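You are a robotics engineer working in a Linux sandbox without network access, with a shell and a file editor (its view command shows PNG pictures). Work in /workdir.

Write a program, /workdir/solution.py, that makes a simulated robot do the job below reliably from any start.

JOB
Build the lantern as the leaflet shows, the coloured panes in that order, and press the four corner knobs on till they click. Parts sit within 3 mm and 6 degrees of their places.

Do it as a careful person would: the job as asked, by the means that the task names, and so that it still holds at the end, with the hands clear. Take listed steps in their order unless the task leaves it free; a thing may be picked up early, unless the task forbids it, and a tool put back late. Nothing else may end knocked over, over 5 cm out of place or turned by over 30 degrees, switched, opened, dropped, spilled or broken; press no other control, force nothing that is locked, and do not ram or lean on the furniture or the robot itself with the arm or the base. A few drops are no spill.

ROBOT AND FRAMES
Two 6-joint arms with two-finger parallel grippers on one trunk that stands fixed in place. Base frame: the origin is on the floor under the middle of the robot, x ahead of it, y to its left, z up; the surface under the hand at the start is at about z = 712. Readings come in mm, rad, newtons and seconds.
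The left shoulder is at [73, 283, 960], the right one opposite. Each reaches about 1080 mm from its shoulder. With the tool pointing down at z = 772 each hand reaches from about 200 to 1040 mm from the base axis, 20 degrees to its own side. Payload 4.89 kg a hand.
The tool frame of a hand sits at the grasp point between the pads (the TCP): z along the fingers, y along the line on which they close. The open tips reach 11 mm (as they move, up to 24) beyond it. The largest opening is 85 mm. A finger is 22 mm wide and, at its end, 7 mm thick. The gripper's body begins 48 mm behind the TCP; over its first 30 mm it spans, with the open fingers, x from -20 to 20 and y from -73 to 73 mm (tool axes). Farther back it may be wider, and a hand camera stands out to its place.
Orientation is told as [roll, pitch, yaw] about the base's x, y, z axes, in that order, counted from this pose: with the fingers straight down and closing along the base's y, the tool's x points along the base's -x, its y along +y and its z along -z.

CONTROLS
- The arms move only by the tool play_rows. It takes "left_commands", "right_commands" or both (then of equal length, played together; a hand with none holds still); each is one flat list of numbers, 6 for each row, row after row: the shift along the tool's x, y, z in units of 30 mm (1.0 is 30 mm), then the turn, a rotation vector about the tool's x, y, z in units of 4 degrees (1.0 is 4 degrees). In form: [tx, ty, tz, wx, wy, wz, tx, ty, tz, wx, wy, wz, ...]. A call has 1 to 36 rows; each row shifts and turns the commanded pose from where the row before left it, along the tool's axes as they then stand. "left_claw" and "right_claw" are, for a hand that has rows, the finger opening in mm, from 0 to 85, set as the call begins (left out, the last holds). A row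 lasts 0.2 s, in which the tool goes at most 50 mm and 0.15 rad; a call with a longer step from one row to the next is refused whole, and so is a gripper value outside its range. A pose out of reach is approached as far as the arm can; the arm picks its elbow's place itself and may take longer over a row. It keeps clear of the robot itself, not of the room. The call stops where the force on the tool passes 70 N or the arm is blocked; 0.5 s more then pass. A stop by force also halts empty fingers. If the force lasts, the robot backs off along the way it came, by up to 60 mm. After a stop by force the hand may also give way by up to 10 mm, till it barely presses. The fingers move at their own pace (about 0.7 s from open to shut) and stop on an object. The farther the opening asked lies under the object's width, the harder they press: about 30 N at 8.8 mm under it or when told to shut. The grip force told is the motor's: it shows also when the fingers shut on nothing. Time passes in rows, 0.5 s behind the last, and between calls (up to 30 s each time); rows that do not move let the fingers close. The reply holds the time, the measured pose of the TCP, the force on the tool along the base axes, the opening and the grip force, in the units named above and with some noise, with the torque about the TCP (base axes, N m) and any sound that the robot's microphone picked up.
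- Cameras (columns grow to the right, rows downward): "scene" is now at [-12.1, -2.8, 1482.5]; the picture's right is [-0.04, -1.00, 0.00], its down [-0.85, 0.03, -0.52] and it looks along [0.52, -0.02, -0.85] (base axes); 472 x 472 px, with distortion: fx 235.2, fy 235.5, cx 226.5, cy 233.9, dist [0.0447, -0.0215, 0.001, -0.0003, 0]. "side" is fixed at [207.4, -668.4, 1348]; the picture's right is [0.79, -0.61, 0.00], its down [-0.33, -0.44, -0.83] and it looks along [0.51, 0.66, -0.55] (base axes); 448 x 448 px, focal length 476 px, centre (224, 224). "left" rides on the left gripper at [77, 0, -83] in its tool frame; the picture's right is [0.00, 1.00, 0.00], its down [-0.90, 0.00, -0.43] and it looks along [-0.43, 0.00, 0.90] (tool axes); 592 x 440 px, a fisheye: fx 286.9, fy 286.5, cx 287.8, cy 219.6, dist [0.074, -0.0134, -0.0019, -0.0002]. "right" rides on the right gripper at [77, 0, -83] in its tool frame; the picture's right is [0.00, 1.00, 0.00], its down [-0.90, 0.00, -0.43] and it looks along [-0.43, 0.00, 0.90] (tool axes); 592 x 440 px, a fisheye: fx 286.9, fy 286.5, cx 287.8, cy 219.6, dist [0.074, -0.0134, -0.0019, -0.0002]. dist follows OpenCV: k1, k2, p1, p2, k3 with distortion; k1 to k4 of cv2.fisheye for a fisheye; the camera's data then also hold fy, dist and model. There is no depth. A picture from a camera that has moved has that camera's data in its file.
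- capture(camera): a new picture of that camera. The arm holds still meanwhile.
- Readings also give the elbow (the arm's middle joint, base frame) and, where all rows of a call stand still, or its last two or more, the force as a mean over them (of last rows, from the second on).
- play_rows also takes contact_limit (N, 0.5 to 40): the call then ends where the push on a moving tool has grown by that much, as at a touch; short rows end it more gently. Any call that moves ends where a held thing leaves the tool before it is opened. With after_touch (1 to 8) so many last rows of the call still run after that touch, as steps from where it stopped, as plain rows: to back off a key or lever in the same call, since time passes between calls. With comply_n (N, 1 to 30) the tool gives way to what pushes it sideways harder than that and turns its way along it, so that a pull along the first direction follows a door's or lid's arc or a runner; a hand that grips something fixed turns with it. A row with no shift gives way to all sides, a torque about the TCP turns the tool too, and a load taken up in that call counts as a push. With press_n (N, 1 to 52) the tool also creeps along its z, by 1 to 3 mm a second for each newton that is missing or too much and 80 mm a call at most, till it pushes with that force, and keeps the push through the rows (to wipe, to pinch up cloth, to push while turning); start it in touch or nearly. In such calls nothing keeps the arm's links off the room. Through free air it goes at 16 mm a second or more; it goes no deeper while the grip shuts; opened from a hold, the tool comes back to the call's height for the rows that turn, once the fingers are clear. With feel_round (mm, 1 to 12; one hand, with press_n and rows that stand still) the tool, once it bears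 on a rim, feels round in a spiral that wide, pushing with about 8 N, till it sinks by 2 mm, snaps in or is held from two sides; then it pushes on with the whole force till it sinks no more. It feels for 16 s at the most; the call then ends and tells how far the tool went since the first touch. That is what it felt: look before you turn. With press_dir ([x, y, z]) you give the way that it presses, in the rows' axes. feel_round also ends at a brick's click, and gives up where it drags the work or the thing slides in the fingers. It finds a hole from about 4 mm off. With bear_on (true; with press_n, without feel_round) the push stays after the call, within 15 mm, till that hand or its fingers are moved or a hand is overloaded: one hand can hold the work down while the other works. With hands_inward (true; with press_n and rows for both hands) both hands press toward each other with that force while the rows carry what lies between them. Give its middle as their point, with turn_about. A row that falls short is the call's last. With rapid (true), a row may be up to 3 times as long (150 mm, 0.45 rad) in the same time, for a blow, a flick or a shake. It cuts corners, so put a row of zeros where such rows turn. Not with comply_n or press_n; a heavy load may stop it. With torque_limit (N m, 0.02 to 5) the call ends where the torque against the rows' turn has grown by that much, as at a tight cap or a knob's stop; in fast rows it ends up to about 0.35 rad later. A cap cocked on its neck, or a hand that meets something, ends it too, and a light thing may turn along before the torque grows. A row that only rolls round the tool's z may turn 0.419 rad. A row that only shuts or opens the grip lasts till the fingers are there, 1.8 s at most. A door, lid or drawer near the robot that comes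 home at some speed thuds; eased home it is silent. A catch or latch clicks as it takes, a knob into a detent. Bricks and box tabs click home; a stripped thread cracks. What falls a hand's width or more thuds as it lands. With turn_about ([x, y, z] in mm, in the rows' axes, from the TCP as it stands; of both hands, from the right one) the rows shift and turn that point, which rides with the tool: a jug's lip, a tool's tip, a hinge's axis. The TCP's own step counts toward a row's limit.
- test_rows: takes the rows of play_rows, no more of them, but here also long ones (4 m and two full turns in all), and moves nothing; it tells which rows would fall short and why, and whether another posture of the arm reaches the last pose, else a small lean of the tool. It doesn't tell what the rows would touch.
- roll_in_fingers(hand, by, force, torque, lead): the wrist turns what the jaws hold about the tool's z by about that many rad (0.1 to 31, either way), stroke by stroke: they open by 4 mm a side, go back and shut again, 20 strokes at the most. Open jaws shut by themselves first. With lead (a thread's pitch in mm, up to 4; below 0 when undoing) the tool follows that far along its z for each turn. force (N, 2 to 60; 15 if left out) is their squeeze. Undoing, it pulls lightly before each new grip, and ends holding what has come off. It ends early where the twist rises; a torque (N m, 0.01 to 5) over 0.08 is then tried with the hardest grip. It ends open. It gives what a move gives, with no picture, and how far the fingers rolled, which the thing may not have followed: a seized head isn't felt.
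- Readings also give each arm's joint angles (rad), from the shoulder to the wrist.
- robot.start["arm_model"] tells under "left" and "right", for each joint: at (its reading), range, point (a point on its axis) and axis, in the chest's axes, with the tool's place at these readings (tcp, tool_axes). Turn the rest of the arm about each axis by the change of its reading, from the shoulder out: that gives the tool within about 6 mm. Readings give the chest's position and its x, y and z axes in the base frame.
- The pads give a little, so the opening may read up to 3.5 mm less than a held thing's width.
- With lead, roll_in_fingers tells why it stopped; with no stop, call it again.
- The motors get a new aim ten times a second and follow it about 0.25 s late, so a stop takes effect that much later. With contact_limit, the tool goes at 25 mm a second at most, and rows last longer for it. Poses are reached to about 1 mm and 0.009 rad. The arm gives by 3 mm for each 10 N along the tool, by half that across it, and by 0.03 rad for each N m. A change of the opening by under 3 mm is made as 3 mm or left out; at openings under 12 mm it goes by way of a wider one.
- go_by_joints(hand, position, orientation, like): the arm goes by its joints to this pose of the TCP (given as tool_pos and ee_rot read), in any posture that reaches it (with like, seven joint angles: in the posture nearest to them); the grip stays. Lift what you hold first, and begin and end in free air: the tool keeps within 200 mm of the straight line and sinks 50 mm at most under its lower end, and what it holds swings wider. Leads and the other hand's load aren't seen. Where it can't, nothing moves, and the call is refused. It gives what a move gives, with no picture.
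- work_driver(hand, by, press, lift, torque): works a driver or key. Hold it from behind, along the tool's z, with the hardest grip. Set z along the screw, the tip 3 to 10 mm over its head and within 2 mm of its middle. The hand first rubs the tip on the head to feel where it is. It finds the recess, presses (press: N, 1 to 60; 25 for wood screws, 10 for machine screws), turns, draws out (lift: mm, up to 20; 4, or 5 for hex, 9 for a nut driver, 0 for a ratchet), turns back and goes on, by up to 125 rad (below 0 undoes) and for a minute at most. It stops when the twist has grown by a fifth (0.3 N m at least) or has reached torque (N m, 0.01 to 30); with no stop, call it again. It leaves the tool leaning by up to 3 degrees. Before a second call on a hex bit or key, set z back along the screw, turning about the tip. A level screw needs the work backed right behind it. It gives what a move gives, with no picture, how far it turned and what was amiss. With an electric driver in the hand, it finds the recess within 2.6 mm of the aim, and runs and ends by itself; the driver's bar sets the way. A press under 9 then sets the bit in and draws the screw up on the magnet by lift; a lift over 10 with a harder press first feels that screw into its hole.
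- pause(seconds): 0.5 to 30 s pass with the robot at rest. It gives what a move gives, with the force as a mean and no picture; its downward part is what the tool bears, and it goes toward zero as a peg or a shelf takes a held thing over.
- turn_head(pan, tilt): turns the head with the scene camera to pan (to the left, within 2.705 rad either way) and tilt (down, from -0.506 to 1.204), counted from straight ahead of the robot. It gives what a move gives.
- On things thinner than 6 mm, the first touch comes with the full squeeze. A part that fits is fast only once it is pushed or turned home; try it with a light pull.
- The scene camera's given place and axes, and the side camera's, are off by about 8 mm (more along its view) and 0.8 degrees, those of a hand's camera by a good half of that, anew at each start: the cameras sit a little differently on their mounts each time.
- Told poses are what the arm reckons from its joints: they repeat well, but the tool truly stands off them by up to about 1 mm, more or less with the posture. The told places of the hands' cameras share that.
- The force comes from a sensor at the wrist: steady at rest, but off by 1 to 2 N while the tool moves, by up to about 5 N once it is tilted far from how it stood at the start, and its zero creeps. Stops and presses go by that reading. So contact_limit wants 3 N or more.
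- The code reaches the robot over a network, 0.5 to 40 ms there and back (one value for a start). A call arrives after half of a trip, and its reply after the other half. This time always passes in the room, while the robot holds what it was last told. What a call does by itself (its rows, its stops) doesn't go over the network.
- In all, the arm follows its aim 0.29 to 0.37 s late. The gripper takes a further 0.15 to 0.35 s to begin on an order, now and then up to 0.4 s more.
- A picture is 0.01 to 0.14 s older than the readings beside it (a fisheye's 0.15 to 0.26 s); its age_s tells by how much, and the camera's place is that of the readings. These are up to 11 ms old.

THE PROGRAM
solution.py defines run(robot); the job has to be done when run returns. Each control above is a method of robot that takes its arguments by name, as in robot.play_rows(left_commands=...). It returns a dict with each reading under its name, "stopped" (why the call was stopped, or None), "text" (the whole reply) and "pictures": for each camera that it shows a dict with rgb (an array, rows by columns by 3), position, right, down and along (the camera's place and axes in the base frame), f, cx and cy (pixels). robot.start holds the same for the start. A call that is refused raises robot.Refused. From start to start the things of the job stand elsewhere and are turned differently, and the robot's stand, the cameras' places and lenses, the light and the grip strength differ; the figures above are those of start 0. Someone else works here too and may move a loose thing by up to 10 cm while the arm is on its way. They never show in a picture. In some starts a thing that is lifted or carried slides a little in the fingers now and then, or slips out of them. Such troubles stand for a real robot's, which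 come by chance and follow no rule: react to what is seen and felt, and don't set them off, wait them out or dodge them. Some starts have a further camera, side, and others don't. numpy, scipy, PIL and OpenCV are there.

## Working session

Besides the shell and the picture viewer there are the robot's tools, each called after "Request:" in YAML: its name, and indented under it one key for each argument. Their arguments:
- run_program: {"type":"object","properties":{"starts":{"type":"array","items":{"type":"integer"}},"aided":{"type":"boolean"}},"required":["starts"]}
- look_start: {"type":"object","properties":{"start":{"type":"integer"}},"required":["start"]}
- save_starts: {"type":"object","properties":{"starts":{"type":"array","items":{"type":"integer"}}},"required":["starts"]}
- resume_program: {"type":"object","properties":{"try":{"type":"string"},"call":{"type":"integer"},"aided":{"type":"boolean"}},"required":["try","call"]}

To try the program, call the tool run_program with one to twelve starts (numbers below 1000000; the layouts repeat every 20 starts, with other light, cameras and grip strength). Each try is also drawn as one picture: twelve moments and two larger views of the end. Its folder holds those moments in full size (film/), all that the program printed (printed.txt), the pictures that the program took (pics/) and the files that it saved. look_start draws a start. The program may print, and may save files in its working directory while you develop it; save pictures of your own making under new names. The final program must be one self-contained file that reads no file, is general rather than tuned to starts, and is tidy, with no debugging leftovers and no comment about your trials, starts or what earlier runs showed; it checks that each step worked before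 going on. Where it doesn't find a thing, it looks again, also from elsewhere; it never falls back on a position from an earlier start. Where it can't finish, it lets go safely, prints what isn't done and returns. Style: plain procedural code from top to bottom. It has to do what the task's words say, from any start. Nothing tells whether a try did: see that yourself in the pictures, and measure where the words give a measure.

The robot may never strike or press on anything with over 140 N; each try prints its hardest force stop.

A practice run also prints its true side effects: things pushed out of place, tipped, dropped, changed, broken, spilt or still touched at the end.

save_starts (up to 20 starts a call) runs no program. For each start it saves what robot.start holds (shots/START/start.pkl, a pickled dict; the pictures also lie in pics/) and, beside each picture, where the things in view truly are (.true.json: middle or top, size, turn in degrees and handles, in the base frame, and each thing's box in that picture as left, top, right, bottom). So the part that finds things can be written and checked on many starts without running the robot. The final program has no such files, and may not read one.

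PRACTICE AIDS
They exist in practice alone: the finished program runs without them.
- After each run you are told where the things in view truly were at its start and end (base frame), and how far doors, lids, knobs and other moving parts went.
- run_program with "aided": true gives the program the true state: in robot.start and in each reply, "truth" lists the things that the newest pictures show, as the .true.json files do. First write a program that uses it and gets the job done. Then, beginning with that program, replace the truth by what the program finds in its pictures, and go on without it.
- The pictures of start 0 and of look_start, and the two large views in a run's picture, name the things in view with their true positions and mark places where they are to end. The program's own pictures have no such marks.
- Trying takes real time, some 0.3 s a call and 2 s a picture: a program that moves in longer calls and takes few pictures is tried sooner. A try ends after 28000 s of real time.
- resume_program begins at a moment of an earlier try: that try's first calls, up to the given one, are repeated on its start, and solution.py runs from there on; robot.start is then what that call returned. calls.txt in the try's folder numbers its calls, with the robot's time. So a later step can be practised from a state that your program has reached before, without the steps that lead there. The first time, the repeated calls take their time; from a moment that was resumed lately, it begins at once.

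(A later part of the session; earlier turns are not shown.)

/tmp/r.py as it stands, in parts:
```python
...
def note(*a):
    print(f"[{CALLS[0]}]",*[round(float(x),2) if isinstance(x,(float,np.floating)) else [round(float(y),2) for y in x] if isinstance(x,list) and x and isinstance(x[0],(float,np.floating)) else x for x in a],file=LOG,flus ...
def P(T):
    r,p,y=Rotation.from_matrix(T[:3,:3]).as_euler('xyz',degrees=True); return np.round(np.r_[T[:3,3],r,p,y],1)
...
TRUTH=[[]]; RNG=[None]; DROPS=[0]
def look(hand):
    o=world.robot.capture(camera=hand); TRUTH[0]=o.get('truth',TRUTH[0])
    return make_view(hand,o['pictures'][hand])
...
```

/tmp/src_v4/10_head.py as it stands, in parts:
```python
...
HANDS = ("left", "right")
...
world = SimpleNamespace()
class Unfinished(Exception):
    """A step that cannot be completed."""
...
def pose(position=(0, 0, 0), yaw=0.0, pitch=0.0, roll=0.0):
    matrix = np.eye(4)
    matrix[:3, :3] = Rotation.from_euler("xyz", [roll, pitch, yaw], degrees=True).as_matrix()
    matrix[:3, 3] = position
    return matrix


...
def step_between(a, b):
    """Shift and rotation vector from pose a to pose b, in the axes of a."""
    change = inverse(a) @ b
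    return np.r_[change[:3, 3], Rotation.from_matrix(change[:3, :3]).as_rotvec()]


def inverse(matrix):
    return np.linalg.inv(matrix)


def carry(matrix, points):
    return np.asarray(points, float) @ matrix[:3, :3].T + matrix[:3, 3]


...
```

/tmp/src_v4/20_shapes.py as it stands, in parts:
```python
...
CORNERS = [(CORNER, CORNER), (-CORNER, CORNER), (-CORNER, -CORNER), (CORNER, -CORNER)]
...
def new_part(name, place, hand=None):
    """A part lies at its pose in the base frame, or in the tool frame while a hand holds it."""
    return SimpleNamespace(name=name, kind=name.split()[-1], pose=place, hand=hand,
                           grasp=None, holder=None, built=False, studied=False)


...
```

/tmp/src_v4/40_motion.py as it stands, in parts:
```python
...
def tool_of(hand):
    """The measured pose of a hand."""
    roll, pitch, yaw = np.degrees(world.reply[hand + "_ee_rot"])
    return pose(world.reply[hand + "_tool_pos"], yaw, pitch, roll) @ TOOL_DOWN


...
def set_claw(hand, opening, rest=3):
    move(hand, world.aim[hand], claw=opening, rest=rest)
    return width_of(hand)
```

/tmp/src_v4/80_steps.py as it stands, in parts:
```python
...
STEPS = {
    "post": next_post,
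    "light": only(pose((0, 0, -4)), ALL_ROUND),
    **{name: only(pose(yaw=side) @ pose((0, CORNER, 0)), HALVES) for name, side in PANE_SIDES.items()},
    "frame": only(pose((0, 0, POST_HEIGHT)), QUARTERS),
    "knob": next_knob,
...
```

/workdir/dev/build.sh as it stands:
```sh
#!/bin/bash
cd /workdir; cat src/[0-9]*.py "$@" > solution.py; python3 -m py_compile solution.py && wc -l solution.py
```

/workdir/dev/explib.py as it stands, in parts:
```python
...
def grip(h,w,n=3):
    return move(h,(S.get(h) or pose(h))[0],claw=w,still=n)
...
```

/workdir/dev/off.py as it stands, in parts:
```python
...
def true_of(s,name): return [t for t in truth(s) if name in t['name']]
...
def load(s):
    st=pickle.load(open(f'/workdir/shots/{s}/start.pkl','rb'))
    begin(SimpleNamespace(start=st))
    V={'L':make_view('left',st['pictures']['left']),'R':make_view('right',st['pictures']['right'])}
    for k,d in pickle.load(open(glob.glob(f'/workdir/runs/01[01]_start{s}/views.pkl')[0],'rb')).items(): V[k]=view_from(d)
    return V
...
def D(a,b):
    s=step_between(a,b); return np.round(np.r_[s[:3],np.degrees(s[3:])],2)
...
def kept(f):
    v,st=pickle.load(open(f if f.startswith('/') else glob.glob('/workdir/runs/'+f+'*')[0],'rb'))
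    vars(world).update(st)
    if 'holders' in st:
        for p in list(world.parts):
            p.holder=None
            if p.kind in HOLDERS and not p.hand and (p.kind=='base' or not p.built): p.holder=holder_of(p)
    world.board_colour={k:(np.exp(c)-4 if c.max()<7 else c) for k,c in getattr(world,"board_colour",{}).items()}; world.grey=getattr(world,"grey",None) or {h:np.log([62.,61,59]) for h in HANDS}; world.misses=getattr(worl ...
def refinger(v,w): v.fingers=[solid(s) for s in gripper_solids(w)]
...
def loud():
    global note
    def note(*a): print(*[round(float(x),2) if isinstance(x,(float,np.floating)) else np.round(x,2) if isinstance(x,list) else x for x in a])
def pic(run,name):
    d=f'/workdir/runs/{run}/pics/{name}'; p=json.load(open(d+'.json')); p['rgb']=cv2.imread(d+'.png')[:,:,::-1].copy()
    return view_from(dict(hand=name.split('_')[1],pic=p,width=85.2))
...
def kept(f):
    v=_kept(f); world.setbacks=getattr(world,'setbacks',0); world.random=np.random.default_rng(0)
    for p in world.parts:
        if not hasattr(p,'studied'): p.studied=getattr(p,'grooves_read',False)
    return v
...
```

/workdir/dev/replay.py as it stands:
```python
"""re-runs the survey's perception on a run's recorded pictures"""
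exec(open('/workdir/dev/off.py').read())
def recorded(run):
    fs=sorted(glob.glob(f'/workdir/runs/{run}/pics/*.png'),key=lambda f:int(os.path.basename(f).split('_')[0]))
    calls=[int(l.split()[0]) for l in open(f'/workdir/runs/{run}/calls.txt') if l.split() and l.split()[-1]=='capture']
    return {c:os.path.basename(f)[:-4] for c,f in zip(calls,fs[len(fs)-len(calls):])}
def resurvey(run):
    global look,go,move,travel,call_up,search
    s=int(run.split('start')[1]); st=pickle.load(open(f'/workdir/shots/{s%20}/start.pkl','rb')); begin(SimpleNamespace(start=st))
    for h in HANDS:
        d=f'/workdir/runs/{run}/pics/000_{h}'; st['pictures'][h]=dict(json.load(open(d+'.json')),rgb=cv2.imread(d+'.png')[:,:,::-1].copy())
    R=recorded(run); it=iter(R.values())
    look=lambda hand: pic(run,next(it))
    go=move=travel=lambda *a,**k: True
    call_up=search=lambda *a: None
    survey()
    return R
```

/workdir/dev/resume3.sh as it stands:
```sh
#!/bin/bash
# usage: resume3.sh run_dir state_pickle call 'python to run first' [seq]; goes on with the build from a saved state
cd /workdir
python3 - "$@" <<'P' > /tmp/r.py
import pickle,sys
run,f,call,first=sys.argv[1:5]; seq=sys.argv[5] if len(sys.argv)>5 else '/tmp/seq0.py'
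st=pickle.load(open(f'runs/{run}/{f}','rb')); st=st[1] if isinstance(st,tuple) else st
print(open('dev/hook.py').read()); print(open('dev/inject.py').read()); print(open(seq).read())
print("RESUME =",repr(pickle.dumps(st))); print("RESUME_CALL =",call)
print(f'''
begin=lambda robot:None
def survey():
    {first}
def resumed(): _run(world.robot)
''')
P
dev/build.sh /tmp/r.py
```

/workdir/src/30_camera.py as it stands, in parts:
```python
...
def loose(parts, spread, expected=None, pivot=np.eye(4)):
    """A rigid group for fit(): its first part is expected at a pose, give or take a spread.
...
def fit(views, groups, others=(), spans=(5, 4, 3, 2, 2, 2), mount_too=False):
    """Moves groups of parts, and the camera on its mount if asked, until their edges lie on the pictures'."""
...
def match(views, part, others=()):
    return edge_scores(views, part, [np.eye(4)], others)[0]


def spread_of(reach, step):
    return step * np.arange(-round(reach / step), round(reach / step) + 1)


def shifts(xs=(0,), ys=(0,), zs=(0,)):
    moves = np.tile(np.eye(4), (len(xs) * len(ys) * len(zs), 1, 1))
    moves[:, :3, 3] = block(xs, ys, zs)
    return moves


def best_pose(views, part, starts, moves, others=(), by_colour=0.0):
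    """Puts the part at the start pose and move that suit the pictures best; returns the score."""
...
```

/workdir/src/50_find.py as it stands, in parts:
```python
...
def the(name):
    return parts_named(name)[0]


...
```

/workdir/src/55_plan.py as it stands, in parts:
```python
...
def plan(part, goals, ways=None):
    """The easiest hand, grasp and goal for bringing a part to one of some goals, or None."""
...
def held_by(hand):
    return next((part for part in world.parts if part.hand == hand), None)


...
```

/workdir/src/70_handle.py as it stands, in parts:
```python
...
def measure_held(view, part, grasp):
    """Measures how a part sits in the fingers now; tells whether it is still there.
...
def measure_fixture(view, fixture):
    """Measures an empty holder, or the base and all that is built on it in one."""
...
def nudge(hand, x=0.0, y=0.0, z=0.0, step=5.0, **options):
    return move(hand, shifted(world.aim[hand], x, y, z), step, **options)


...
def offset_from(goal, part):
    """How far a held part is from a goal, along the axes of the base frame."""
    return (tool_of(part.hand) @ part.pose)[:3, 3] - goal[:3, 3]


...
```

```bash
cd /workdir; ls -t /tmp/*.py | head -8; cat $(ls -t /tmp/*.py | head -1) | head -60; cat dev/inject.py
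```

```text
/tmp/p136b.py
/tmp/st.py
/tmp/k.py
/tmp/p136.py
/tmp/r.py
/tmp/seqA.py
/tmp/mk132.py
/tmp/cov.py
exec(open('/workdir/dev/replay.py').read())
run='056_start136'; R=resurvey(run); loud()
world.parts=[p for p in world.parts if p.kind!='post']
B=the('base').pose
for q in range(4):
    p=new_part('post',B@pose((*CORNERS[q],0),90*q)); p.built=True; world.parts.append(p)
l=the('light'); l.pose=B@pose((0,0,-4)); l.built=True
pane=the('blue pane'); grasp=plan(pane,[B@s for s in STEPS['blue pane']([pane])[1]]); grasp.first=inverse(grasp.tool); print(grasp.hand,grasp.goal)
pickle.dump({k:v for k,v in vars(world).items() if k not in('robot','reply')},open('/tmp/s136.pkl','wb'))
ims=[]
for c in (210,212,232,234,254,256,294,296,316,318):
    if c in(210,294): pane.hand,pane.holder,pane.pose,pane.grasp='right',None,grasp.first,grasp
    v=pic(run,R[c]); refinger(v,2.8); world.reply['right_width']=2.8; print(c,P(v.tool@TOOL_DOWN),end=' ')
    measure_held(v,pane,grasp)
    if c in(212,232,254,296,316): ims.append(draw(v,[pane],sc=1.5,box=[130,60,450,440],text=str(c)))
sheet(ims,5,maxw=1900)
# dev only: lets parts fall somewhere on their way, to practise picking them up again
TRUTH=[[]]; RNG=[None]; DROPS=[0]
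def look(hand):
    o=world.robot.capture(camera=hand); TRUTH[0]=o.get('truth',TRUTH[0])
    return make_view(hand,o['pictures'][hand])
def tell(name,near):
    key=name.replace(' pane',' resin').replace('light','tea light').replace('post','lantern post').replace('frame','top frame')
    T=TRUTH[0]; T=T.get('things',T) if isinstance(T,dict) else T
    c=[t for t in T if key in t['name']]
    if c:
        t=min(c,key=lambda t:np.linalg.norm(np.array(t['centre'])-near)); note('TRUE',name,t['centre'],t['yaw'],t['tilt'],'EST',near)
_look_again=look_again
def look_again(part):
    old=list(world.parts); _look_again(part)
    for p in parts_named(part.name):
        if all(p is not q for q in old): tell(p.name,centre_of(p)[:3,3]); note('   tilt',tilt_of(p.pose))
_bring=bring_over
def bring_over(part,grasp,fixture,seat,entry):
    global go
    if RNG[0] is None: RNG[0]=np.random.default_rng(int(abs(world.robot.start['left_tool_pos'][0]*1000))+SALT)
    rng=RNG[0]
    if not fixture.built or hasattr(grasp,'tried') or DROPS[0]>=MAXD or rng.random()>PD[part.kind]:
        grasp.tried=True; return _bring(part,grasp,fixture,seat,entry)
    DROPS[0]+=1; hand=grasp.hand; legs=[]; _go=go
    go=lambda h,g,step=40.,**k: legs.append(g) or True
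    travel(hand,shifted(fixture.pose@seat@grasp.tool,z=entry+34)); go=_go
    pts=[world.aim[hand]]+legs; dur=np.array([0.9+np.linalg.norm(a[:3,3]-b[:3,3])/170 for a,b in zip(pts,pts[1:])])
    t=rng.uniform(0,min(dur.sum(),TMAX)) if rng.random()>LATE else dur.sum()-rng.uniform(0.4,1.5)
    for a,b,d in zip(pts,pts[1:],dur):
        if t>=d: go(hand,b); t-=d
        else:
            ps=path(a,b,3); go(hand,ps[int(np.clip((t-.3)/(d-.5),0,1)*(len(ps)-1))]); break
    note('DROPPED',part.name,P(tool_of(hand)@part.pose),'B',P(fixture.pose)[:2])
    set_claw(hand,min(85,grasp.grip.width+5),4); set_claw(hand,grasp.grip.shut,4)
    return False
```

```bash
cd /workdir; cat > /tmp/mk136.py <<'P'
exec(open('/workdir/dev/replay.py').read())
run='056_start136'; R=resurvey(run); loud()
world.parts=[p for p in world.parts if p.kind!='post']
B=the('base').pose
for q in range(4):
    p=new_part('post',B@pose((*CORNERS[q],0),90*q)); p.built=True; world.parts.append(p)
l=the('light'); l.pose=B@pose((0,0,-4)); l.built=True
pane=the('blue pane'); grasp=plan(pane,[B@s for s in STEPS['blue pane']([pane])[1]]); grasp.first=inverse(grasp.tool); print(grasp.hand,grasp.goal)
grasp.origin,grasp.holder=pane.pose,pane.holder
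pane.hand,pane.holder,pane.pose,pane.grasp='right',None,grasp.first,grasp
grasp.grip=SimpleNamespace(**grasp.grip._asdict())
for c in (210,212):
    v=pic(run,R[c]); refinger(v,2.8); world.reply['right_width']=2.8
    measure_held(v,pane,grasp); measure_fixture(v,the('base'))
pickle.dump({k:v for k,v in vars(world).items() if k not in('robot','reply')},open('/workdir/runs/056_start136/st_held.pkl','wb'))
P
python3 /tmp/mk136.py
cat > /tmp/seqJ.py <<'P'
SALT=0; MAXD=0; TMAX=4.0; PD=dict(post=0,light=0,pane=0,frame=0,knob=0,roof=0)
LATE=0
def dump(tag):
    look('right'); T=TRUTH[0]; T=T.get('things',T) if isinstance(T,dict) else T
    for t in T:
        if 'post' in t['name'] or 'blue' in t['name'] or 'base' in t['name']: note(tag,t['name'],t['centre'],t['yaw'],t.get('tilt'))
def prepare():
    for h in HANDS: world.aim[h]=tool_of(h)
    part=the('blue pane'); grasp=part.grasp; seat=STEPS['blue pane']([part])[1][grasp.goal]; goal=the('base').pose@seat
    note('goal',P(goal),'held',P(tool_of('right')@part.pose)); dump('start')
    while offset_from(goal,part)[2]>0:
        z=offset_from(goal,part)[2]
        ok=nudge('right',z=-(12 if z>35 else 3),step=3,contact_limit=8)
        f=np.array(world.reply['right_ft_force']); note('down',ok,offset_from(goal,part),f,np.array(world.reply['right_ft_torque']),world.reply['stopped'])
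        if not ok: break
    dump('jam')
    set_claw('right',8); dump('open')
    raise Unfinished('test')
clear_hands=lambda:None
P
dev/resume3.sh 056_start136 st_held.pkl 216 'prepare()' /tmp/seqJ.py
```

```text
right 1
 held blue pane 0.83 [0.76 0.83] [-2.19 -0.02  1.02  0.09  0.11 -0.08]
 lantern [-0.18  0.8  -1.36  0.02  0.02 -0.37] [ 655.06 -148.54  732.42    0.13    0.01   -0.19] [0.67 0.71 0.73 0.72 0.67 0.7 ]
 held blue pane 0.91 [0.91 0.83] [-2.18 -0.03  1.04  0.04  0.13 -0.11]
 lantern [-0.09 -0.65 -0.17 -0.13 -0.03 -0.39] [ 654.97 -149.18  732.25    0.     -0.03   -0.58] [0.69 0.77 0.86 0.69 0.72 0.74]
2310 solution.py
```

Request:
resume_program:
  try: "056_start136"
  call: 216
  aided: true

```text
start 136: the program ran to its end; ended at 381 s after 21 calls; force stops 0; side effects: none; picture: runs/064_start136/film.png
truly, at the start (base frame, mm): grooved lantern post middle [725.0, 180.0, 778.0], turned -90.0 degrees; grooved lantern post middle [725.0, 110.0, 778.0], turned -90.0 degrees; grooved lantern post middle [650.0, 180.0, 778.0], turned 0.0 degrees; grooved lantern post middle [650.0, 110.0, 778.0], turned 0.0 degrees; red resin pane middle [729.0, -455.0, 763.0], turned -90.0 degrees; yellow resin pane middle [659.0, -320.0, 763.0], turned -90.0 degrees; green resin pane middle [729.0, -320.0, 763.0], turned -90.0 degrees; blue resin pane middle [659.0, -455.0, 763.0], turned -90.0 degrees; battery tea light middle [541.0, 246.0, 733.0], turned -178.0 degrees; lantern top frame middle [540.0, -320.0, 730.0], turned -90.0 degrees; copper lantern roof middle [493.0, -186.0, 744.0], turned -91.0 degrees; corner knob middle [665.0, 72.0, 728.0], turned -77.0 degrees; corner knob middle [561.0, -141.0, 728.0], turned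 155.0 degrees; corner knob middle [615.0, 203.0, 728.0], turned -162.0 degrees; corner knob middle [648.0, 32.0, 728.0], turned -71.0 degrees; lantern project board middle [615.0, -150.0, 724.0], turned -90.0 degrees
truly, at the end (base frame, mm): grooved lantern post middle [607.0, -196.0, 782.0], turned 179.0 degrees; grooved lantern post middle [701.0, -197.0, 782.0], turned -90.0 degrees; grooved lantern post middle [702.0, -103.0, 782.0], turned 0.0 degrees; grooved lantern post middle [608.0, -102.0, 782.0], turned 89.0 degrees; red resin pane middle [729.0, -455.0, 763.0], turned -90.0 degrees; yellow resin pane middle [659.0, -320.0, 763.0], turned -90.0 degrees; green resin pane middle [729.0, -320.0, 763.0], turned -90.0 degrees; blue resin pane middle [656.0, -103.0, 779.0], turned 0.0 degrees; battery tea light middle [654.0, -151.0, 747.0], turned 90.0 degrees; lantern top frame middle [540.0, -320.0, 730.0], turned -90.0 degrees; copper lantern roof middle [493.0, -186.0, 744.0], turned -91.0 degrees; corner knob middle [665.0, 72.0, 728.0], turned -77.0 degrees; corner knob middle [561.0, -141.0, 728.0], turned 155.0 degrees; corner knob middle [615.0, 203.0, 728.0], turned -162.0 degrees; corner knob middle [648.0, 32.0, 728.0], turned -71.0 degrees; lantern base middle [655.0, -150.0, 726.0], turned -90.0 degrees
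truly, parts that move: left desk unit top drawer slides from 0 (shut) to 313 (open) mm: 0 at the start, 0 to 0 on the way, 0 at the end
Stopped: test
Not built in: 1 x frame, 1 x blue pane, 1 x green pane, 1 x yellow pane, 1 x red pane, 1 x roof, 4 x knob
```

```bash
cd /workdir; cut -c1-230 runs/064_start136/log.txt
```

```text
[216] goal [ 655.4 -101.7  732.3   -0.     0.   179.4] held [ 657.6 -102.6  812.3    0.7   -0.7  180. ]
[217] start grooved lantern post [607.0, -196.0, 782.0] 179.0 0
[217] start grooved lantern post [701.0, -197.0, 782.0] -90.0 0
[217] start grooved lantern post [703.0, -103.0, 783.0] 0.0 1
[217] start grooved lantern post [608.0, -102.0, 782.0] 90.0 0
[217] start blue resin pane [658.0, -102.0, 858.0] 0.0 1
[217] start lantern base [655.0, -150.0, 726.0] -90.0 0
[218] down True [ 2.08 -0.97 67.96] [ 0.5  0.5 -0.2] [-0.06  0.07  0.  ] None
[219] down True [ 2.38 -0.97 55.76] [ 0.  -0.2  1.1] [0.05 0.   0.  ] None
[220] down True [ 1.72 -2.07 44.16] [-0.2  0.1  1.4] [ 0.02 -0.05 -0.01] None
[221] down True [ 1.78 -1.87 32.36] [ 0.7 -0.2  0.8] [ 0.05  0.1  -0.01] None
[222] down True [ 1.78 -1.41 29.26] [0.5 0.9 0.9] [-0.11  0.06 -0.01] None
[223] down True [ 1.78 -1.41 26.36] [-0.2  0.1  0.7] [-0.02 -0.03 -0.02] None
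[224] down True [ 1.88 -1.51 22.96] [0.2 0.  0.8] [ 0.01  0.05 -0.01] None
[225] down True [ 1.78 -1.61 19.86] [0.  0.7 1.3] [-0.08 -0.01  0.  ] None
[226] down True [ 1.68 -1.77 17.06] [0.8 0.4 1.5] [-0.02  0.11 -0.01] None
[227] down True [ 1.52 -1.41 13.86] [0.9 0.5 0.3] [-0.03  0.12 -0.01] None
[228] down True [ 1.38 -1.41 11.86] [0.5 0.2 0.6] [-0.01  0.09 -0.01] None
[229] down True [ 1.58 -1.77  8.66] [0.8 1.1 0.4] [-0.13  0.12 -0.01] None
[230] down True [ 1.38 -1.47  5.76] [0.7 0.7 1.1] [-0.06  0.11 -0.01] None
[231] down True [ 1.58 -1.67  2.36] [0.6 0.7 1. ] [-0.1   0.09  0.01] None
[232] down True [ 1.16 -1.57  1.46] [-0.8  0.5  6.2] [-0.11  0.01 -0.02] None
[233] down True [ 1.36 -1.4   1.27] [-3.2  0.5 12. ] [-0.21 -0.09 -0.05] None
[234] down False [ 1.38 -1.52  1.17] [ 0.5 -0.3  1.3] [ 0.05  0.05 -0.03] stopped in row 1 (right hand): the force on the tool changed by as much as was asked; the commanded pose now lies on the row's line, as far along as the too
[235] jam grooved lantern post [607.0, -196.0, 782.0] 179.0 0
[235] jam grooved lantern post [701.0, -197.0, 782.0] -90.0 0
[235] jam grooved lantern post [703.0, -103.0, 783.0] 0.0 1
[235] jam grooved lantern post [608.0, -102.0, 782.0] 89.0 0
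[235] jam blue resin pane [656.0, -103.0, 779.0] 0.0 1
[235] jam lantern base [655.0, -150.0, 726.0] -90.0 0
[237] open grooved lantern post [607.0, -196.0, 782.0] 179.0 0
[237] open grooved lantern post [701.0, -197.0, 782.0] -90.0 0
[237] open grooved lantern post [702.0, -103.0, 782.0] 0.0 0
[237] open grooved lantern post [608.0, -102.0, 782.0] 89.0 0
[237] open blue resin pane [656.0, -103.0, 779.0] 0.0 1
[237] open lantern base [655.0, -150.0, 726.0] -90.0 0
[237] UNFINISHED test
```

```bash
cd /workdir; grep -h "held .* pane" runs/0[3-6]*/log.txt | sed 's/\[ */[/g' | python3 -c "
import sys,re,numpy as np
R=[]
for l in sys.stdin:
    m=re.findall(r'\[([^\]]*)\]',l)
    try: s=[float(x) for x in m[1].split(',')]; d=np.array(m[2].split(),float)
    except: continue
    R.append([*s,*d])
R=np.array(R); print(len(R))
g=R[:,1]+0.08-R[:,0]
print(np.histogram(g,[-1,-.1,-.05,-.02,0,.02,.04,.06,.08,.12,.2,1]))
np.set_printoptions(precision=2,suppress=True,linewidth=150)
print(R[g>0.025])
print(np.percentile(np.abs(R[:,2]),[50,75,90,97]))
"; ls runs/*/k*pane_a.pkl | wc -l
```

```text
143
(array([ 0,  2,  4, 49, 45, 13, 11,  5, 10,  3,  1]), array([-1.  , -0.1 , -0.05, -0.02,  0.  ,  0.02,  0.04,  0.06,  0.08,
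        0.12,  0.2 ,  1.  ]))
[[ 0.77  0.75 -0.54 -0.09 -1.99 -0.11  0.16 -0.21]
 [ 0.74  0.83 -2.05 -0.05  0.79 -0.12 -0.09 -0.24]
 [ 0.85  0.84 -0.24 -0.15 -0.72  0.26 -0.46  0.1 ]
 [ 0.79  0.75 -1.03  0.02  0.87  0.19  0.09 -0.04]
 [ 0.86  0.82 -0.83 -0.14 -1.47  0.18  0.41  0.17]
 [ 0.65  0.66 -0.25  0.1  -0.86  0.21 -1.41 -0.04]
 [ 0.72  0.68 -0.6   0.11 -0.71  0.23 -1.26 -0.05]
 [ 0.66  0.63 -0.45  0.4   5.94 -0.35 -0.27 -0.07]
 [ 0.67  0.63 -0.45  0.57  2.98 -0.37  0.07 -0.02]
 [ 0.72  0.7  -0.4   0.58  3.73 -0.18 -0.17 -0.11]
 [ 0.79  0.76 -0.59  0.04 -0.03  0.16  0.25  0.06]
 [ 0.88  0.84 -0.16 -0.04 -0.19  0.15  0.16 -0.07]
 [ 0.8   0.75  0.45 -0.01 -0.62  0.02 -0.1   0.02]
 [ 0.71  0.68  0.62 -0.08  5.07  0.24  0.04 -0.09]
 [ 0.73  0.75  3.76 -0.09  4.39  0.15 -2.4  -0.14]
 [ 0.69  0.68  0.42  0.06  0.41 -0.04  0.25 -0.1 ]
 [ 0.72  0.7   0.54  0.02  0.3   0.01  0.33 -0.05]
 [ 0.6   0.72 -3.18  0.11  2.09 -0.01  0.06 -0.16]
 [ 0.77  0.72  0.85  0.12  8.34 -0.2  -0.22 -0.01]
 [ 0.77  0.72  0.86  0.13  8.33 -0.19 -0.25 -0.03]
 [ 0.72  0.71  0.51  0.04  0.23 -0.12 -0.27 -0.03]
 [ 0.78  0.76  0.55  0.11 -0.   -0.29 -0.43 -0.15]
 [ 0.79  0.77 -0.19 -0.14 -3.24 -0.12 -0.18 -0.14]
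 [ 0.81  0.83 -1.55 -0.07  0.16 -0.2   0.33 -0.26]
 [ 0.6   0.63  3.47  0.23  5.28 -0.57 -4.01 -0.24]
 [ 0.67  0.65  3.48  0.24  5.24 -0.56 -3.94 -0.24]
 [ 0.7   0.65  2.74  0.08  5.6  -0.54 -3.19 -0.15]
 [ 0.63  0.8  -3.97 -0.05  0.59 -0.13 -0.11 -0.28]
 [ 0.84  0.8  -1.1  -0.1   0.42  0.2   0.5   0.04]
 [ 0.79  0.79 -1.05 -0.11  0.41  0.22  0.62  0.06]
 [ 0.69  0.7  -1.88  0.06  0.63  0.03 -0.23 -0.04]
 [ 0.82  0.83 -0.86 -0.07  0.21  0.09 -0.18 -0.03]
 [ 0.67  0.69 -2.32  0.01  0.15  0.23 -0.06  0.05]
 [ 0.71  0.82 -4.06  0.08  7.57 -0.09  1.28 -0.09]
 [ 0.33  0.36 -0.63  0.   -0.1   0.    0.    0.  ]
 [ 0.66  0.68 -2.19 -0.13 -2.86  0.25 -0.58 -0.33]
 [ 0.71  0.71 -2.22 -0.14 -2.8   0.27 -0.54 -0.31]
 [ 0.61  0.56  0.22  0.   -2.91  0.24  0.05 -0.1 ]
 [ 0.59  0.61 -0.32 -0.3  -0.42  0.12  1.04  0.18]]
[0.6  1.15 2.3  3.7 ]
688
```

```bash
cd /workdir; cat src/50_find.py | sed -n 1,140p; nproc
```

```text
# ---------------------------------------------------------------- finding the parts

# Ranges of log(red / green), log(blue / green) and log(green), all relative to the purple board.
TINTS = {
    "board": ((-0.09, 0.08), (-0.13, 0.12), (-0.8, 0.7)),
    "base": ((0.15, 0.32), (-0.66, -0.33), (-0.6, 0.35)),
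    "frame": ((0.12, 0.32), (-0.64, -0.30), (-0.6, 0.35)),
    "post": ((0.05, 0.28), (-0.85, -0.56), (-0.9, 1.0)),
    "knob": ((-0.08, 0.32), (-1.6, -0.74), (-0.9, 1.5)),
    "light": ((-0.22, -0.03), (-0.40, -0.14), (0.45, 2.0)),
    "roof": ((0.29, 0.70), (-1.3, -0.52), (-0.8, 1.5)),
    "red pane": ((0.62, 3.0), (-0.7, 0.3), (-1.8, 1.0)),
    "green pane": ((-3.0, -0.4), (-1.3, -0.45), (-0.8, 1.5)),
    "blue pane": ((-3.0, -0.2), (0.14, 2.0), (-1.2, 1.2)),
    "yellow pane": ((-0.05, 0.26), (-3.0, -1.05), (-0.2, 1.5)),
}

# foot: its origin's height above the board; heights and share: where and how surely its colour shows from above;
# size: its length; core: points inside it that have its colour.
Looks = namedtuple("Looks", "foot heights share size core")
LOOKS = {
    "base": Looks(16, (16,), 0.6, 130, block((-36, -26, 26, 36), (-36, -18, 0, 18, 36), (0,))),
    "frame": Looks(8, (17,), 0.5, 120, square(36, 9) + square(54, 9) + circle(40, 9, count=12)),
    "post": Looks(12, (22, 34, 50, 80), 0.8, 18, block((-5, 5), (-5, 5), (15, 30, 45, 60, 75, 88))),
    "pane": Looks(0, (25, 75), 0.6, 85, block((-34, 34), (0,), (30, 55, 80)) + block(range(-39, 40, 6), (0,), (90,))),
    "roof": Looks(6, (14, 20), 0.5, 66, circle(26, 7, count=12) + circle(18, 14, count=12)),
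    "light": Looks(0, (10, 17), 0.5, 38, circle(13, 17, count=12) + circle(10, 12, count=6)),
    "knob": Looks(0, (6, 12), 0.4, 17, circle(5, 11, count=8) + circle(3, 14, count=4)),
}

# How a part that was dropped may come to rest: tipped by these angles, and in how fine steps to try its heading.
TIPPED = {"post": ((90, 78, 102, 55, 35, 18), 6), "pane": ((90, 76, 62, 48, 34, 17), 6),
          "frame": ((0, 10, 20, 35, 50, 68), 6), "knob": ((86, 107, 151, 175), 12),
          "light": ((90, 135, 20), 12), "roof": ((119, 100, 45, 20), 6)}
KIT = {"base": 1, "frame": 1, "blue pane": 1, "green pane": 1, "yellow pane": 1, "red pane": 1,
       "post": 4, "roof": 1, "light": 1, "knob": 4}
ROUND = ("knob", "light")
CELL = 2.0


def parts_named(name):
    return [part for part in world.parts if part.name == name]


def the(name):
    return parts_named(name)[0]


def is_missing(name):
    return len(parts_named(name)) < KIT[name]


def built_parts():
    return [part for part in world.parts if part.built]


def tint(view, name):
    """A mask of the pixels that have a part's colour."""
    if name not in view.tints:
        low, high = np.array(TINTS[name]).T
        view.tints[name] = np.all((view.hues > low) & (view.hues < high), axis=2).astype(np.float32)
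    return view.tints[name]


def tint_shares(views, part, moves, others=()):
    """How much of what should be seen of a part has its colour, after each of some moves in its own frame."""
    total, count = np.zeros(len(moves)), 0
    for view in views:
        place, core = place_in(view, part), np.array(LOOKS[part.kind].core, float)
        core = core[in_sight(view, carry(place, core), None, [other for other in others if other is not part])]
        if len(core):
            total += sample(tint(view, part.name), project(view, carry_each(place @ np.array(moves), core))).sum(axis=1)
            count += len(core)
    return total / max(count, 6)


def tint_share(views, part, others=()):
    return tint_shares(views, part, [np.eye(4)], others)[0]


def evidence(views, part):
    """How surely the pictures show a part at its pose, from edges and colour; about 0.3 and up is there."""
    return match(views, part, world.parts) * min(1.0, tint_share(views, part, world.parts) / 0.45)


def unobstructed(view, level):
    """A mask of the pixels that show neither the fingers nor a known part that might hide another at some level."""
    parts = [part for part in world.parts if not part.hand and part.kind not in ("base", "rails", "leaflet")]
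    return 1 - silhouette(view, [carry(part.pose, piece.corners) for part in parts for piece in SHAPES[part.kind].solids
                                 if level < UP_HIGH or part.kind == "knob"])


def patches(views, name, heights, area, share=0.6):
    """Rectangles round the places above which the pictures show a colour, the largest first.

    The area to search and each rectangle are a pose with the half sizes along its x and y.
    """
    place, half = area
    cells = np.stack(np.meshgrid(*(np.arange(-h, h, CELL) for h in half), [0.0], indexing="ij"), -1)[:, :, 0]
    grid = carry(at_height(place, BOARD_Z), cells)
    hits, seen = 0.0, 0.0
    for view in views:
        mask, free = tint(view, name), unobstructed(view, BOARD_Z + min(heights))
        for height in heights:
            spots = grid + (0, 0, height)
            pixels = project(view, spots)
            weight = sample(free, pixels) * in_picture(view, pixels) * unit(eye(view)[:3, 3] - spots)[..., 2] ** 3
            for leaflet in parts_named("leaflet"):
                shown = weight > 0
                weight[shown] *= ~hidden(spots[shown], eye(view)[:3, 3], SHAPES["leaflet"].solids, leaflet.pose, 0)
            hits, seen = hits + weight * sample(mask, pixels), seen + weight
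    blobs = (cv2.blur(hits / (seen + 0.01 * len(heights)), (3, 3)) > share).astype(np.uint8)
    blobs = cv2.morphologyEx(blobs, cv2.MORPH_CLOSE, np.ones((3, 3), np.uint8))
    contours = cv2.findContours(blobs, cv2.RETR_EXTERNAL, cv2.CHAIN_APPROX_SIMPLE)[0]
    found = []
    for contour in sorted(contours, key=cv2.contourArea, reverse=True):
        corners = cv2.boxPoints(cv2.minAreaRect(contour))[:, ::-1] * CELL - half
        short, long = sorted((corners[1] - corners[0], corners[2] - corners[1]), key=np.linalg.norm)
        middle = place @ pose((*corners.mean(axis=0), 0), np.degrees(np.arctan2(long[1], long[0])))
        found.append((at_height(middle, BOARD_Z), (np.linalg.norm([long, short], axis=1) + CELL) / 2))
    return found


def turn_to_grooves(views, post):
    """Turns a post's pose by quarter turns until its grooves lie on the dark stripes; tells whether that is sure."""
    faces, stripes = turns_of(post.pose, range(0, 360, 90)), np.zeros(4)
    for (index, face), view in itertools.product(enumerate(faces), views):
        spots = carry(face, block((-9.1,), (-5.5, 0, 5.5), range(8, 90, 6)))
        seen = in_sight(view, spots, post, world.parts).reshape(3, -1).all(axis=0)
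        x, y, _ = carry(inverse(face), eye(view)[:3, 3])
        if seen.sum() > 3 and -9 - x > 0.5 * abs(y):
            left, middle, right = np.log(sample(view.image, project(view, spots)[None]).sum(axis=2) + 12).reshape(3, -1)
            stripes[index] += np.clip(np.median((np.minimum(left, right) - middle)[seen]) - 0.13, -0.13, 0.2)
    scores = stripes + np.roll(stripes, -1)
    post.pose = faces[int(np.argmax(scores))]
    note('grooves', np.round(stripes, 2))
    return np.ptp(np.sort(scores)[-2:]) > 0.1


def inside_board(points):
2
```

```bash
cd /workdir; sed -n 95,268p src/30_camera.py
```

```text
def place_in(view, part):
    return view.tool @ part.pose if part.hand else part.pose


def in_sight(view, points, part=None, others=()):
    """Which points are in the picture and not behind the fingers, the part itself or other parts."""
    origin = eye(view)[:3, 3]
    seen = in_picture(view, project(view, points))
    if part is None or part.kind != "pads":
        seen &= ~hidden(points, origin, view.fingers, view.tool, 0.8)
    if part is not None:
        seen &= ~hidden(points, origin, SHAPES[part.kind].solids, place_in(view, part), -0.05)
    rays = unit(points - origin)
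    for other in others:
        if other is not part and other.hand in (None, view.hand):
            place = place_in(view, other)
            towards = carry(place, middle_of(other.kind)) - origin
            if np.any(towards @ towards - (rays @ towards) ** 2 < (radius_of(other.kind) + 2) ** 2):
                margin = -0.3 if part is not None and part.built and other.built else 1.0
                seen[seen] = ~hidden(points[seen], origin, SHAPES[other.kind].solids, place, margin)
    return seen


# ---------------------------------------------------------------- fitting shapes to edges

def outline(view, part, others):
    """Visible edge points of a part in its own frame, with their normals in the picture."""
    model, place = SHAPES[part.kind], place_in(view, part)
    origin = carry(inverse(place), eye(view)[:3, 3])
    shows = np.einsum("nfk,nk->nf", model.facets, origin - model.points).prod(axis=1) < 0
    points, tangents = model.points[shows], model.tangents[shows]
    seen = in_sight(view, carry(place, points), part, others)
    points, tangents = points[seen], tangents[seen]
    along = unit(project(view, carry(place, points + 0.1 * tangents)) - project(view, carry(place, points)))
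    return points, along[:, ::-1] * (1, -1)


def nearest_edges(view, pixels, normals, span):
    """Offset along the normal to the best edge within a span of pixels, and that edge's contrast."""
    steps = np.arange(-span - 1.5, span + 1.6, 0.5)
    line = pixels[:, None] + steps[None, :, None] * normals[:, None]
    aside = normals[:, None, ::-1] * (1, -1)
    profile = sum(sample(view.image, line + k * aside, cv2.INTER_CUBIC) for k in (-1, 0, 1)) / 3
    slope = np.linalg.norm(profile[:, 4:] + profile[:, 3:-1] - profile[:, 1:-3] - profile[:, :-4], axis=2) / 3
    before, here, after = slope[:, :-2], slope[:, 1:-1], slope[:, 2:]
    offsets = steps[3:-3] + 0.25 * (before - after) / np.minimum(before - 2 * here + after, -1e-6)
    merit = np.sqrt(here) * ((here >= before) & (here > after)) * np.exp(-(steps[3:-3] / span) ** 2)
    best = np.arange(len(pixels)), merit.argmax(axis=1)
    found = merit[best] > 0
    return np.where(found, offsets[best], 0), np.where(found, here[best], 0)


def crowded(pixels, normals):
    """Which edge points have a parallel edge so close that the two blur into one."""
    pairs = cKDTree(pixels).query_pairs(3.0, output_type="ndarray")
    a, b = pairs.T
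    gap = np.abs(np.sum((pixels[a] - pixels[b]) * normals[a], axis=1))
    close = (np.abs(np.sum(normals[a] * normals[b], axis=1)) > 0.95) & (gap > 0.9) & (gap < 2.6)
    return np.isin(np.arange(len(pixels)), pairs[close])


def edge_equations(view, part, others, span):
    """The part's edge points, how their offsets in the picture change as they move, the offsets and weights."""
    points, normals = outline(view, part, others)
    spots = carry(place_in(view, part), points)
    if len(spots) == 0:
        return spots, spots, np.zeros(0), np.zeros(0)
    pixels = project(view, spots)
    offsets, contrast = nearest_edges(view, pixels, normals, span)
    pulls = np.stack([np.sum((project(view, spots + 0.01 * axis) - pixels) * normals, axis=1) / 0.01
                      for axis in np.eye(3)], 1)
    weights = contrast ** 2 / (contrast ** 2 + 36) / (1 + (offsets / (0.25 * span)) ** 2) ** 2
    return spots, pulls, offsets, weights * np.where(crowded(pixels, normals), 0.15, 1.0)


def levers(frame, spots, pulls):
    local = pulls @ frame[:3, :3]
    return np.c_[local, np.cross(carry(inverse(frame), spots), local)]


def loose(parts, spread, expected=None, pivot=np.eye(4)):
    """A rigid group for fit(): its first part is expected at a pose, give or take a spread.

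    The spread is in mm and degrees along the axes of the pivot, a frame that rides on that part.
    """
    expected = parts[0].pose if expected is None else expected
    spread = np.r_[spread[:3], np.radians(spread[3:])]
    return SimpleNamespace(parts=parts, expected=expected @ pivot, pivot=pivot, spread=spread)


def move_together(parts, new_pose):
    change = new_pose @ inverse(parts[0].pose)
    for part in parts:
        part.pose = change @ part.pose


def fit(views, groups, others=(), spans=(5, 4, 3, 2, 2, 2), mount_too=False):
    """Moves groups of parts, and the camera on its mount if asked, until their edges lie on the pictures'."""
    hand = views[0].hand
    spreads = [group.spread for group in groups] + [MOUNT_SPREAD] * mount_too
    stiffness = np.concatenate(spreads) ** -2.0
    for span in spans:
        strain = [step_between(group.parts[0].pose @ group.pivot, group.expected) for group in groups]
        strain += [step_between(world.mount[hand], world.told_mount[hand])] * mount_too
        matrix, vector = np.diag(stiffness), stiffness * np.concatenate(strain)
        for view, (i, group) in itertools.product(views, enumerate(groups)):
            for part in group.parts:
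                spots, pulls, offsets, weights = edge_equations(view, part, others, span)
                rows = np.zeros((len(spots), len(stiffness)))
                rows[:, 6 * i:6 * i + 6] = levers(place_in(view, group.parts[0]) @ group.pivot, spots, pulls)
                if mount_too:
                    rows[:, -6:] = -levers(eye(view), spots, pulls)
                matrix += rows.T @ (rows * weights[:, None])
                vector += rows.T @ (offsets * weights)
        steps = np.linalg.solve(matrix, vector).reshape(-1, 6)
        for group, step in zip(groups, steps):
            move_together(group.parts, group.parts[0].pose @ group.pivot @ small_move(step) @ inverse(group.pivot))
        if mount_too:
            world.mount[hand] = world.mount[hand] @ small_move(steps[-1])


def edge_flow(view):
    """Per pixel the doubled angle of the colour gradient, as a vector that saturates with contrast."""
    if view.flow is None:
        smooth = cv2.GaussianBlur(view.image, (0, 0), 0.8)
        gx, gy = (cv2.Sobel(smooth, cv2.CV_32F, *order) / 8 for order in ((1, 0), (0, 1)))
        xx, xy, yy = (gx * gx).sum(2), (gx * gy).sum(2), (gy * gy).sum(2)
        view.flow = np.dstack([xx - yy, 2 * xy]) / (xx + yy + 36)[..., None]
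    return view.flow


def edge_scores(views, part, moves, others=()):
    """How well the part's edges meet the pictures' (up to 1) after each of some moves in its own frame."""
    total, count = np.zeros(len(moves)), 0
    for view in views:
        points, normals = outline(view, part, others)
        points, normals = points[::len(points) // 250 + 1], normals[::len(points) // 250 + 1]
        if len(points):
            spots = carry_each(place_in(view, part) @ np.array(moves), points)
            doubled = np.c_[normals[:, 0] ** 2 - normals[:, 1] ** 2, 2 * normals[:, 0] * normals[:, 1]]
            total += np.sum(sample(edge_flow(view), project(view, spots)) * doubled, axis=(1, 2))
            count += len(points)
    return total / max(count, 20)


def match(views, part, others=()):
    return edge_scores(views, part, [np.eye(4)], others)[0]


def spread_of(reach, step):
    return step * np.arange(-round(reach / step), round(reach / step) + 1)


def shifts(xs=(0,), ys=(0,), zs=(0,)):
    moves = np.tile(np.eye(4), (len(xs) * len(ys) * len(zs), 1, 1))
    moves[:, :3, 3] = block(xs, ys, zs)
    return moves


def best_pose(views, part, starts, moves, others=(), by_colour=0.0):
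    """Puts the part at the start pose and move that suit the pictures best; returns the score."""
    results = []
    for start in starts:
        part.pose = start
        scores = edge_scores(views, part, moves, others)
        if by_colour:
            scores += by_colour * tint_shares(views, part, moves, others)
        results.append((scores.max(), start @ moves[scores.argmax()]))
    score, part.pose = max(results, key=lambda result: result[0])
    return score
```

```bash
cd /workdir; cat > /tmp/pane1.py <<'P'
exec(open('/workdir/dev/off.py').read())
fs=sorted(glob.glob('/workdir/runs/0[2-6]*/k*pane_a.pkl'))[int(sys.argv[1])::2]
out=[]
for f in fs:
    try: v=kept(f)
    except Exception as e: continue
    part=held_by(v.hand)
    if part is None or not hasattr(part.grasp,'first') or not getattr(part.grasp,'holder',None): continue
    g=part.grasp; s=int(f.split('start')[1].split('/')[0])
    T=[t for t in true_of(s,part.name.split()[0]+' resin')][0]
    d=carry(inverse(g.origin),np.array(T['centre'],float))
    if abs(d[1])>4 or abs(d[0])>8: continue
    pivot=g.centre; give=np.array((0.5, 0.3, 0.6, 0.4, 0.4, 0.4)); before=g.first; res=[]
    for across,swings,slack in (((0,),(0,),1),(spread_of(4,.5),(0,),1),(spread_of(4,1),spread_of(15,1.5),3)):
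        slides = shifts(across, (0,), np.arange(-3, 22, slack / 2))
        moves = np.array([slide @ pose(pitch=swing) for slide in slides for swing in swings])
        best_pose([v], part, [before], pivot @ moves @ inverse(pivot))
        distance = np.linalg.norm(step_between(before @ pivot, part.pose @ pivot)[:3])
        unmoved = distance < 1.8 and len(across)==1
        fit([v], [loose([part], slack * give, before if unmoved else None, pivot)], spans=(4, 3, 2, 2, 2))
        e=D(before@pose((0,0,72)),part.pose@pose((0,0,72)))
        res+=[match([v],part),e[0],e[2],e[4]]
    out.append((f[14:],d[0],*res))
pickle.dump(out,open(f'/tmp/pane{sys.argv[1]}.pkl','wb'))
P
(python3 /tmp/pane1.py 0 & python3 /tmp/pane1.py 1; wait) 2>&1 | tail -5
python3 - <<'P'
import pickle,numpy as np
o=sorted(pickle.load(open('/tmp/pane0.pkl','rb'))+pickle.load(open('/tmp/pane1.pkl','rb')))
A=np.array([r[1:] for r in o]); print(len(A)); t=A[:,0]; H=A[:,1:].reshape(-1,3,4)
print('truth spread',np.percentile(np.abs(t),[50,75,90,97]))
for name,hc in (('now',(0,9,.08)),('mid.0',(0,0,.08)),('mid.02',(0,.02,.08)),('mid.04',(0,.04,.1)),('mid.03',(0,.03,.1)),('midonly',(9,0,.06)),('slidonly',(0,9,9)),('sw.04',(0,9,.04))):
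    k=(H[:,:,0]-hc).argmax(1); x=H[np.arange(len(H)),k,1]; e=np.abs(x-t)
    print(name,np.bincount(k),np.round(np.percentile(e,[50,75,90,97]),2),(e>1.5).sum(),(e>2).sum(),(e>3).sum())
P
```

```text
Traceback (most recent call last):
  File "/tmp/pane1.py", line 8, in <module>
    if part is None or not hasattr(part.grasp,'first') or not getattr(part.grasp,'holder',None): continue
                                   ^^^^^^^^^^
AttributeError: 'types.SimpleNamespace' object has no attribute 'grasp'Traceback (most recent call last):
  File "<stdin>", line 2, in <module>
FileNotFoundError: [Errno 2] No such file or directory: '/tmp/pane0.pkl'
```

```bash
cd /workdir; sed -i "s/if part is None or not hasattr(part.grasp,'first')/if part is None or not hasattr(getattr(part,'grasp',None),'first') or not hasattr(part.grasp,'origin')/" /tmp/pane1.py
(python3 /tmp/pane1.py 0 & python3 /tmp/pane1.py 1; wait) 2>&1 | tail -5
cat > /tmp/pane2.py <<'P'
import pickle,numpy as np
o=sorted(pickle.load(open('/tmp/pane0.pkl','rb'))+pickle.load(open('/tmp/pane1.pkl','rb')))
A=np.array([r[1:] for r in o]); print(len(A)); t=A[:,0]; H=A[:,1:].reshape(-1,3,4)
print('truth spread',np.percentile(np.abs(t),[50,75,90,97]))
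for name,hc in (('now',(0,9,.08)),('mid.0',(0,0,.08)),('mid.02',(0,.02,.08)),('mid.04',(0,.04,.1)),('mid.03',(0,.03,.1)),('midonly',(9,0,.06)),('slidonly',(0,9,9)),('sw.04',(0,9,.04))):
    k=(H[:,:,0]-hc).argmax(1); x=H[np.arange(len(H)),k,1]; e=np.abs(x-t)
    print(name,np.bincount(k),np.round(np.percentile(e,[50,75,90,97]),2),(e>1.5).sum(),(e>2).sum(),(e>3).sum())
P
python3 /tmp/pane2.py
```

```text
312
truth spread [0.65451694 1.14631128 1.66258896 3.07854011]
now [274   0  38] [0.6  0.96 1.22 1.68] 15 7 5
mid.0 [106 203   3] [0.67 0.97 1.23 1.63] 13 6 3
mid.02 [213  94   5] [0.67 0.99 1.23 1.62] 13 6 2
mid.04 [243  65   4] [0.62 0.96 1.2  1.62] 13 6 3
mid.03 [231  78   3] [0.65 0.98 1.23 1.62] 13 6 3
midonly [  0 300  12] [0.68 0.97 1.24 2.91] 20 14 9
slidonly [312] [0.6  1.   1.38 2.71] 24 14 8
sw.04 [243   0  69] [0.63 0.96 1.22 1.65] 14 7 5
```

```bash
cd /workdir; for r in $(ls -d runs/0[2-6]*); do [ -f $r/log.txt ] && awk -v r=$r '/ take /{n=$3} / seated/{print r,n,$0}' $r/log.txt; done | sed 's/\[ */[/g' > /tmp/seated.txt; python3 - <<'P'
import re,numpy as np,collections
Z=collections.defaultdict(list)
for l in open('/tmp/seated.txt'):
    m=re.findall(r'\[([^\]]*)\]',l)
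    try: o=np.array(m[1].split(),float); f=np.array(m[2].split(),float)
    except: continue
    Z[l.split()[1]].append(o[2])
    if len(o)==3 and o[2]<-2.0: print(l.strip()[5:150])
for k,z in Z.items(): print(k,len(z),np.round(np.percentile(z,[0,3,10,50,90,97,100]),1))
P
```

```text
021_start24 light [186]  seated True [0.71 -0.6  -2.1 ] [-0.8  0.4  2.7]
021_start24 yellow [367]  seated True [-0.    0.58 -2.24] [0.2 0.5 1.5]
021_start26 blue [325]  seated True [0.57  1.04 -2.93] [1.7 0.9 0.4]
021_start29 blue [557]  seated True [-1.05  0.06 -3.23] [-0.8 -0.6  3.4]
021_start34 light [161]  seated False [1.38 -0.3  -2.13] [-0.7  0.4  1.2]
021_start34 blue [430]  seated True [-0.15  0.17 -3.5 ] [0.  0.  0.3]
022_start42 red [268]  seated True [-0.13  1.4  -3.24] [0.4 -0.1  0.1]
022_start43 red [264]  seated True [0.98  0.02 -3.12] [0.1 0.5 0.1]
022_start45 light [159]  seated False [-0.06 -0.65 -2.22] [-0.2  0.6  1.9]
022_start46 red [267]  seated True [-0.17  0.49 -2.1 ] [0.  0.5 2.9]
027_start56 light [160]  seated True [-0.22  0.1  -2.19] [0.5 0.1 4.2]
027_start58 light [237]  seated False [0.62  0.12 -2.05] [0.2 -0.2  0.9]
028_start63 light [170]  seated True [0.42 -0.23 -2.03] [-0.9  0.2  5.5]
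035_start92 knob [483]  seated [-0.99 -0.6  -2.71] [-0.3 -0.9  2.1]
035_start95 light [165]  seated [-0.16 -0.5  -3.4 ] [0.7 -0.2  0.5]
035_start97 light [165]  seated [-0.54  0.23 -2.9 ] [-0.2 -0.1 -0.3]
045_start106 green [451]  seated [-0.99  0.25 -3.88] [-2.5  0.   0.2]
063_start138 knob [510]  seated [-0.18 -0.81 -3.43] [0.2 -0.4  0.1]
green 54 [-3.9 -0.9 -0.1  0.9  5.8 39.7 85. ]
post 230 [-0.9 -0.6 -0.4  0.2  4.7  5.2  5.8]
light 47 [-3.4 -2.6 -2.1 -1.6 -0.8 -0.   0.2]
blue 124 [-3.5 -1.6 -0.7  1.3  8.1  9.   9.5]
yellow 48 [-2.2 -0.4 -0.1  0.8  5.8 54.5 72.8]
red 43 [-3.2 -2.9  0.2  1.   2.2  6.2  8.8]
frame 46 [-0.5 -0.3  0.3  0.9  3.3  5.6  6. ]
knob 160 [-3.4 -0.5  0.7  1.8  2.8  3.3  4.1]
roof 30 [-0.5 -0.3  0.1  0.8  1.7  1.9  2.1]
```

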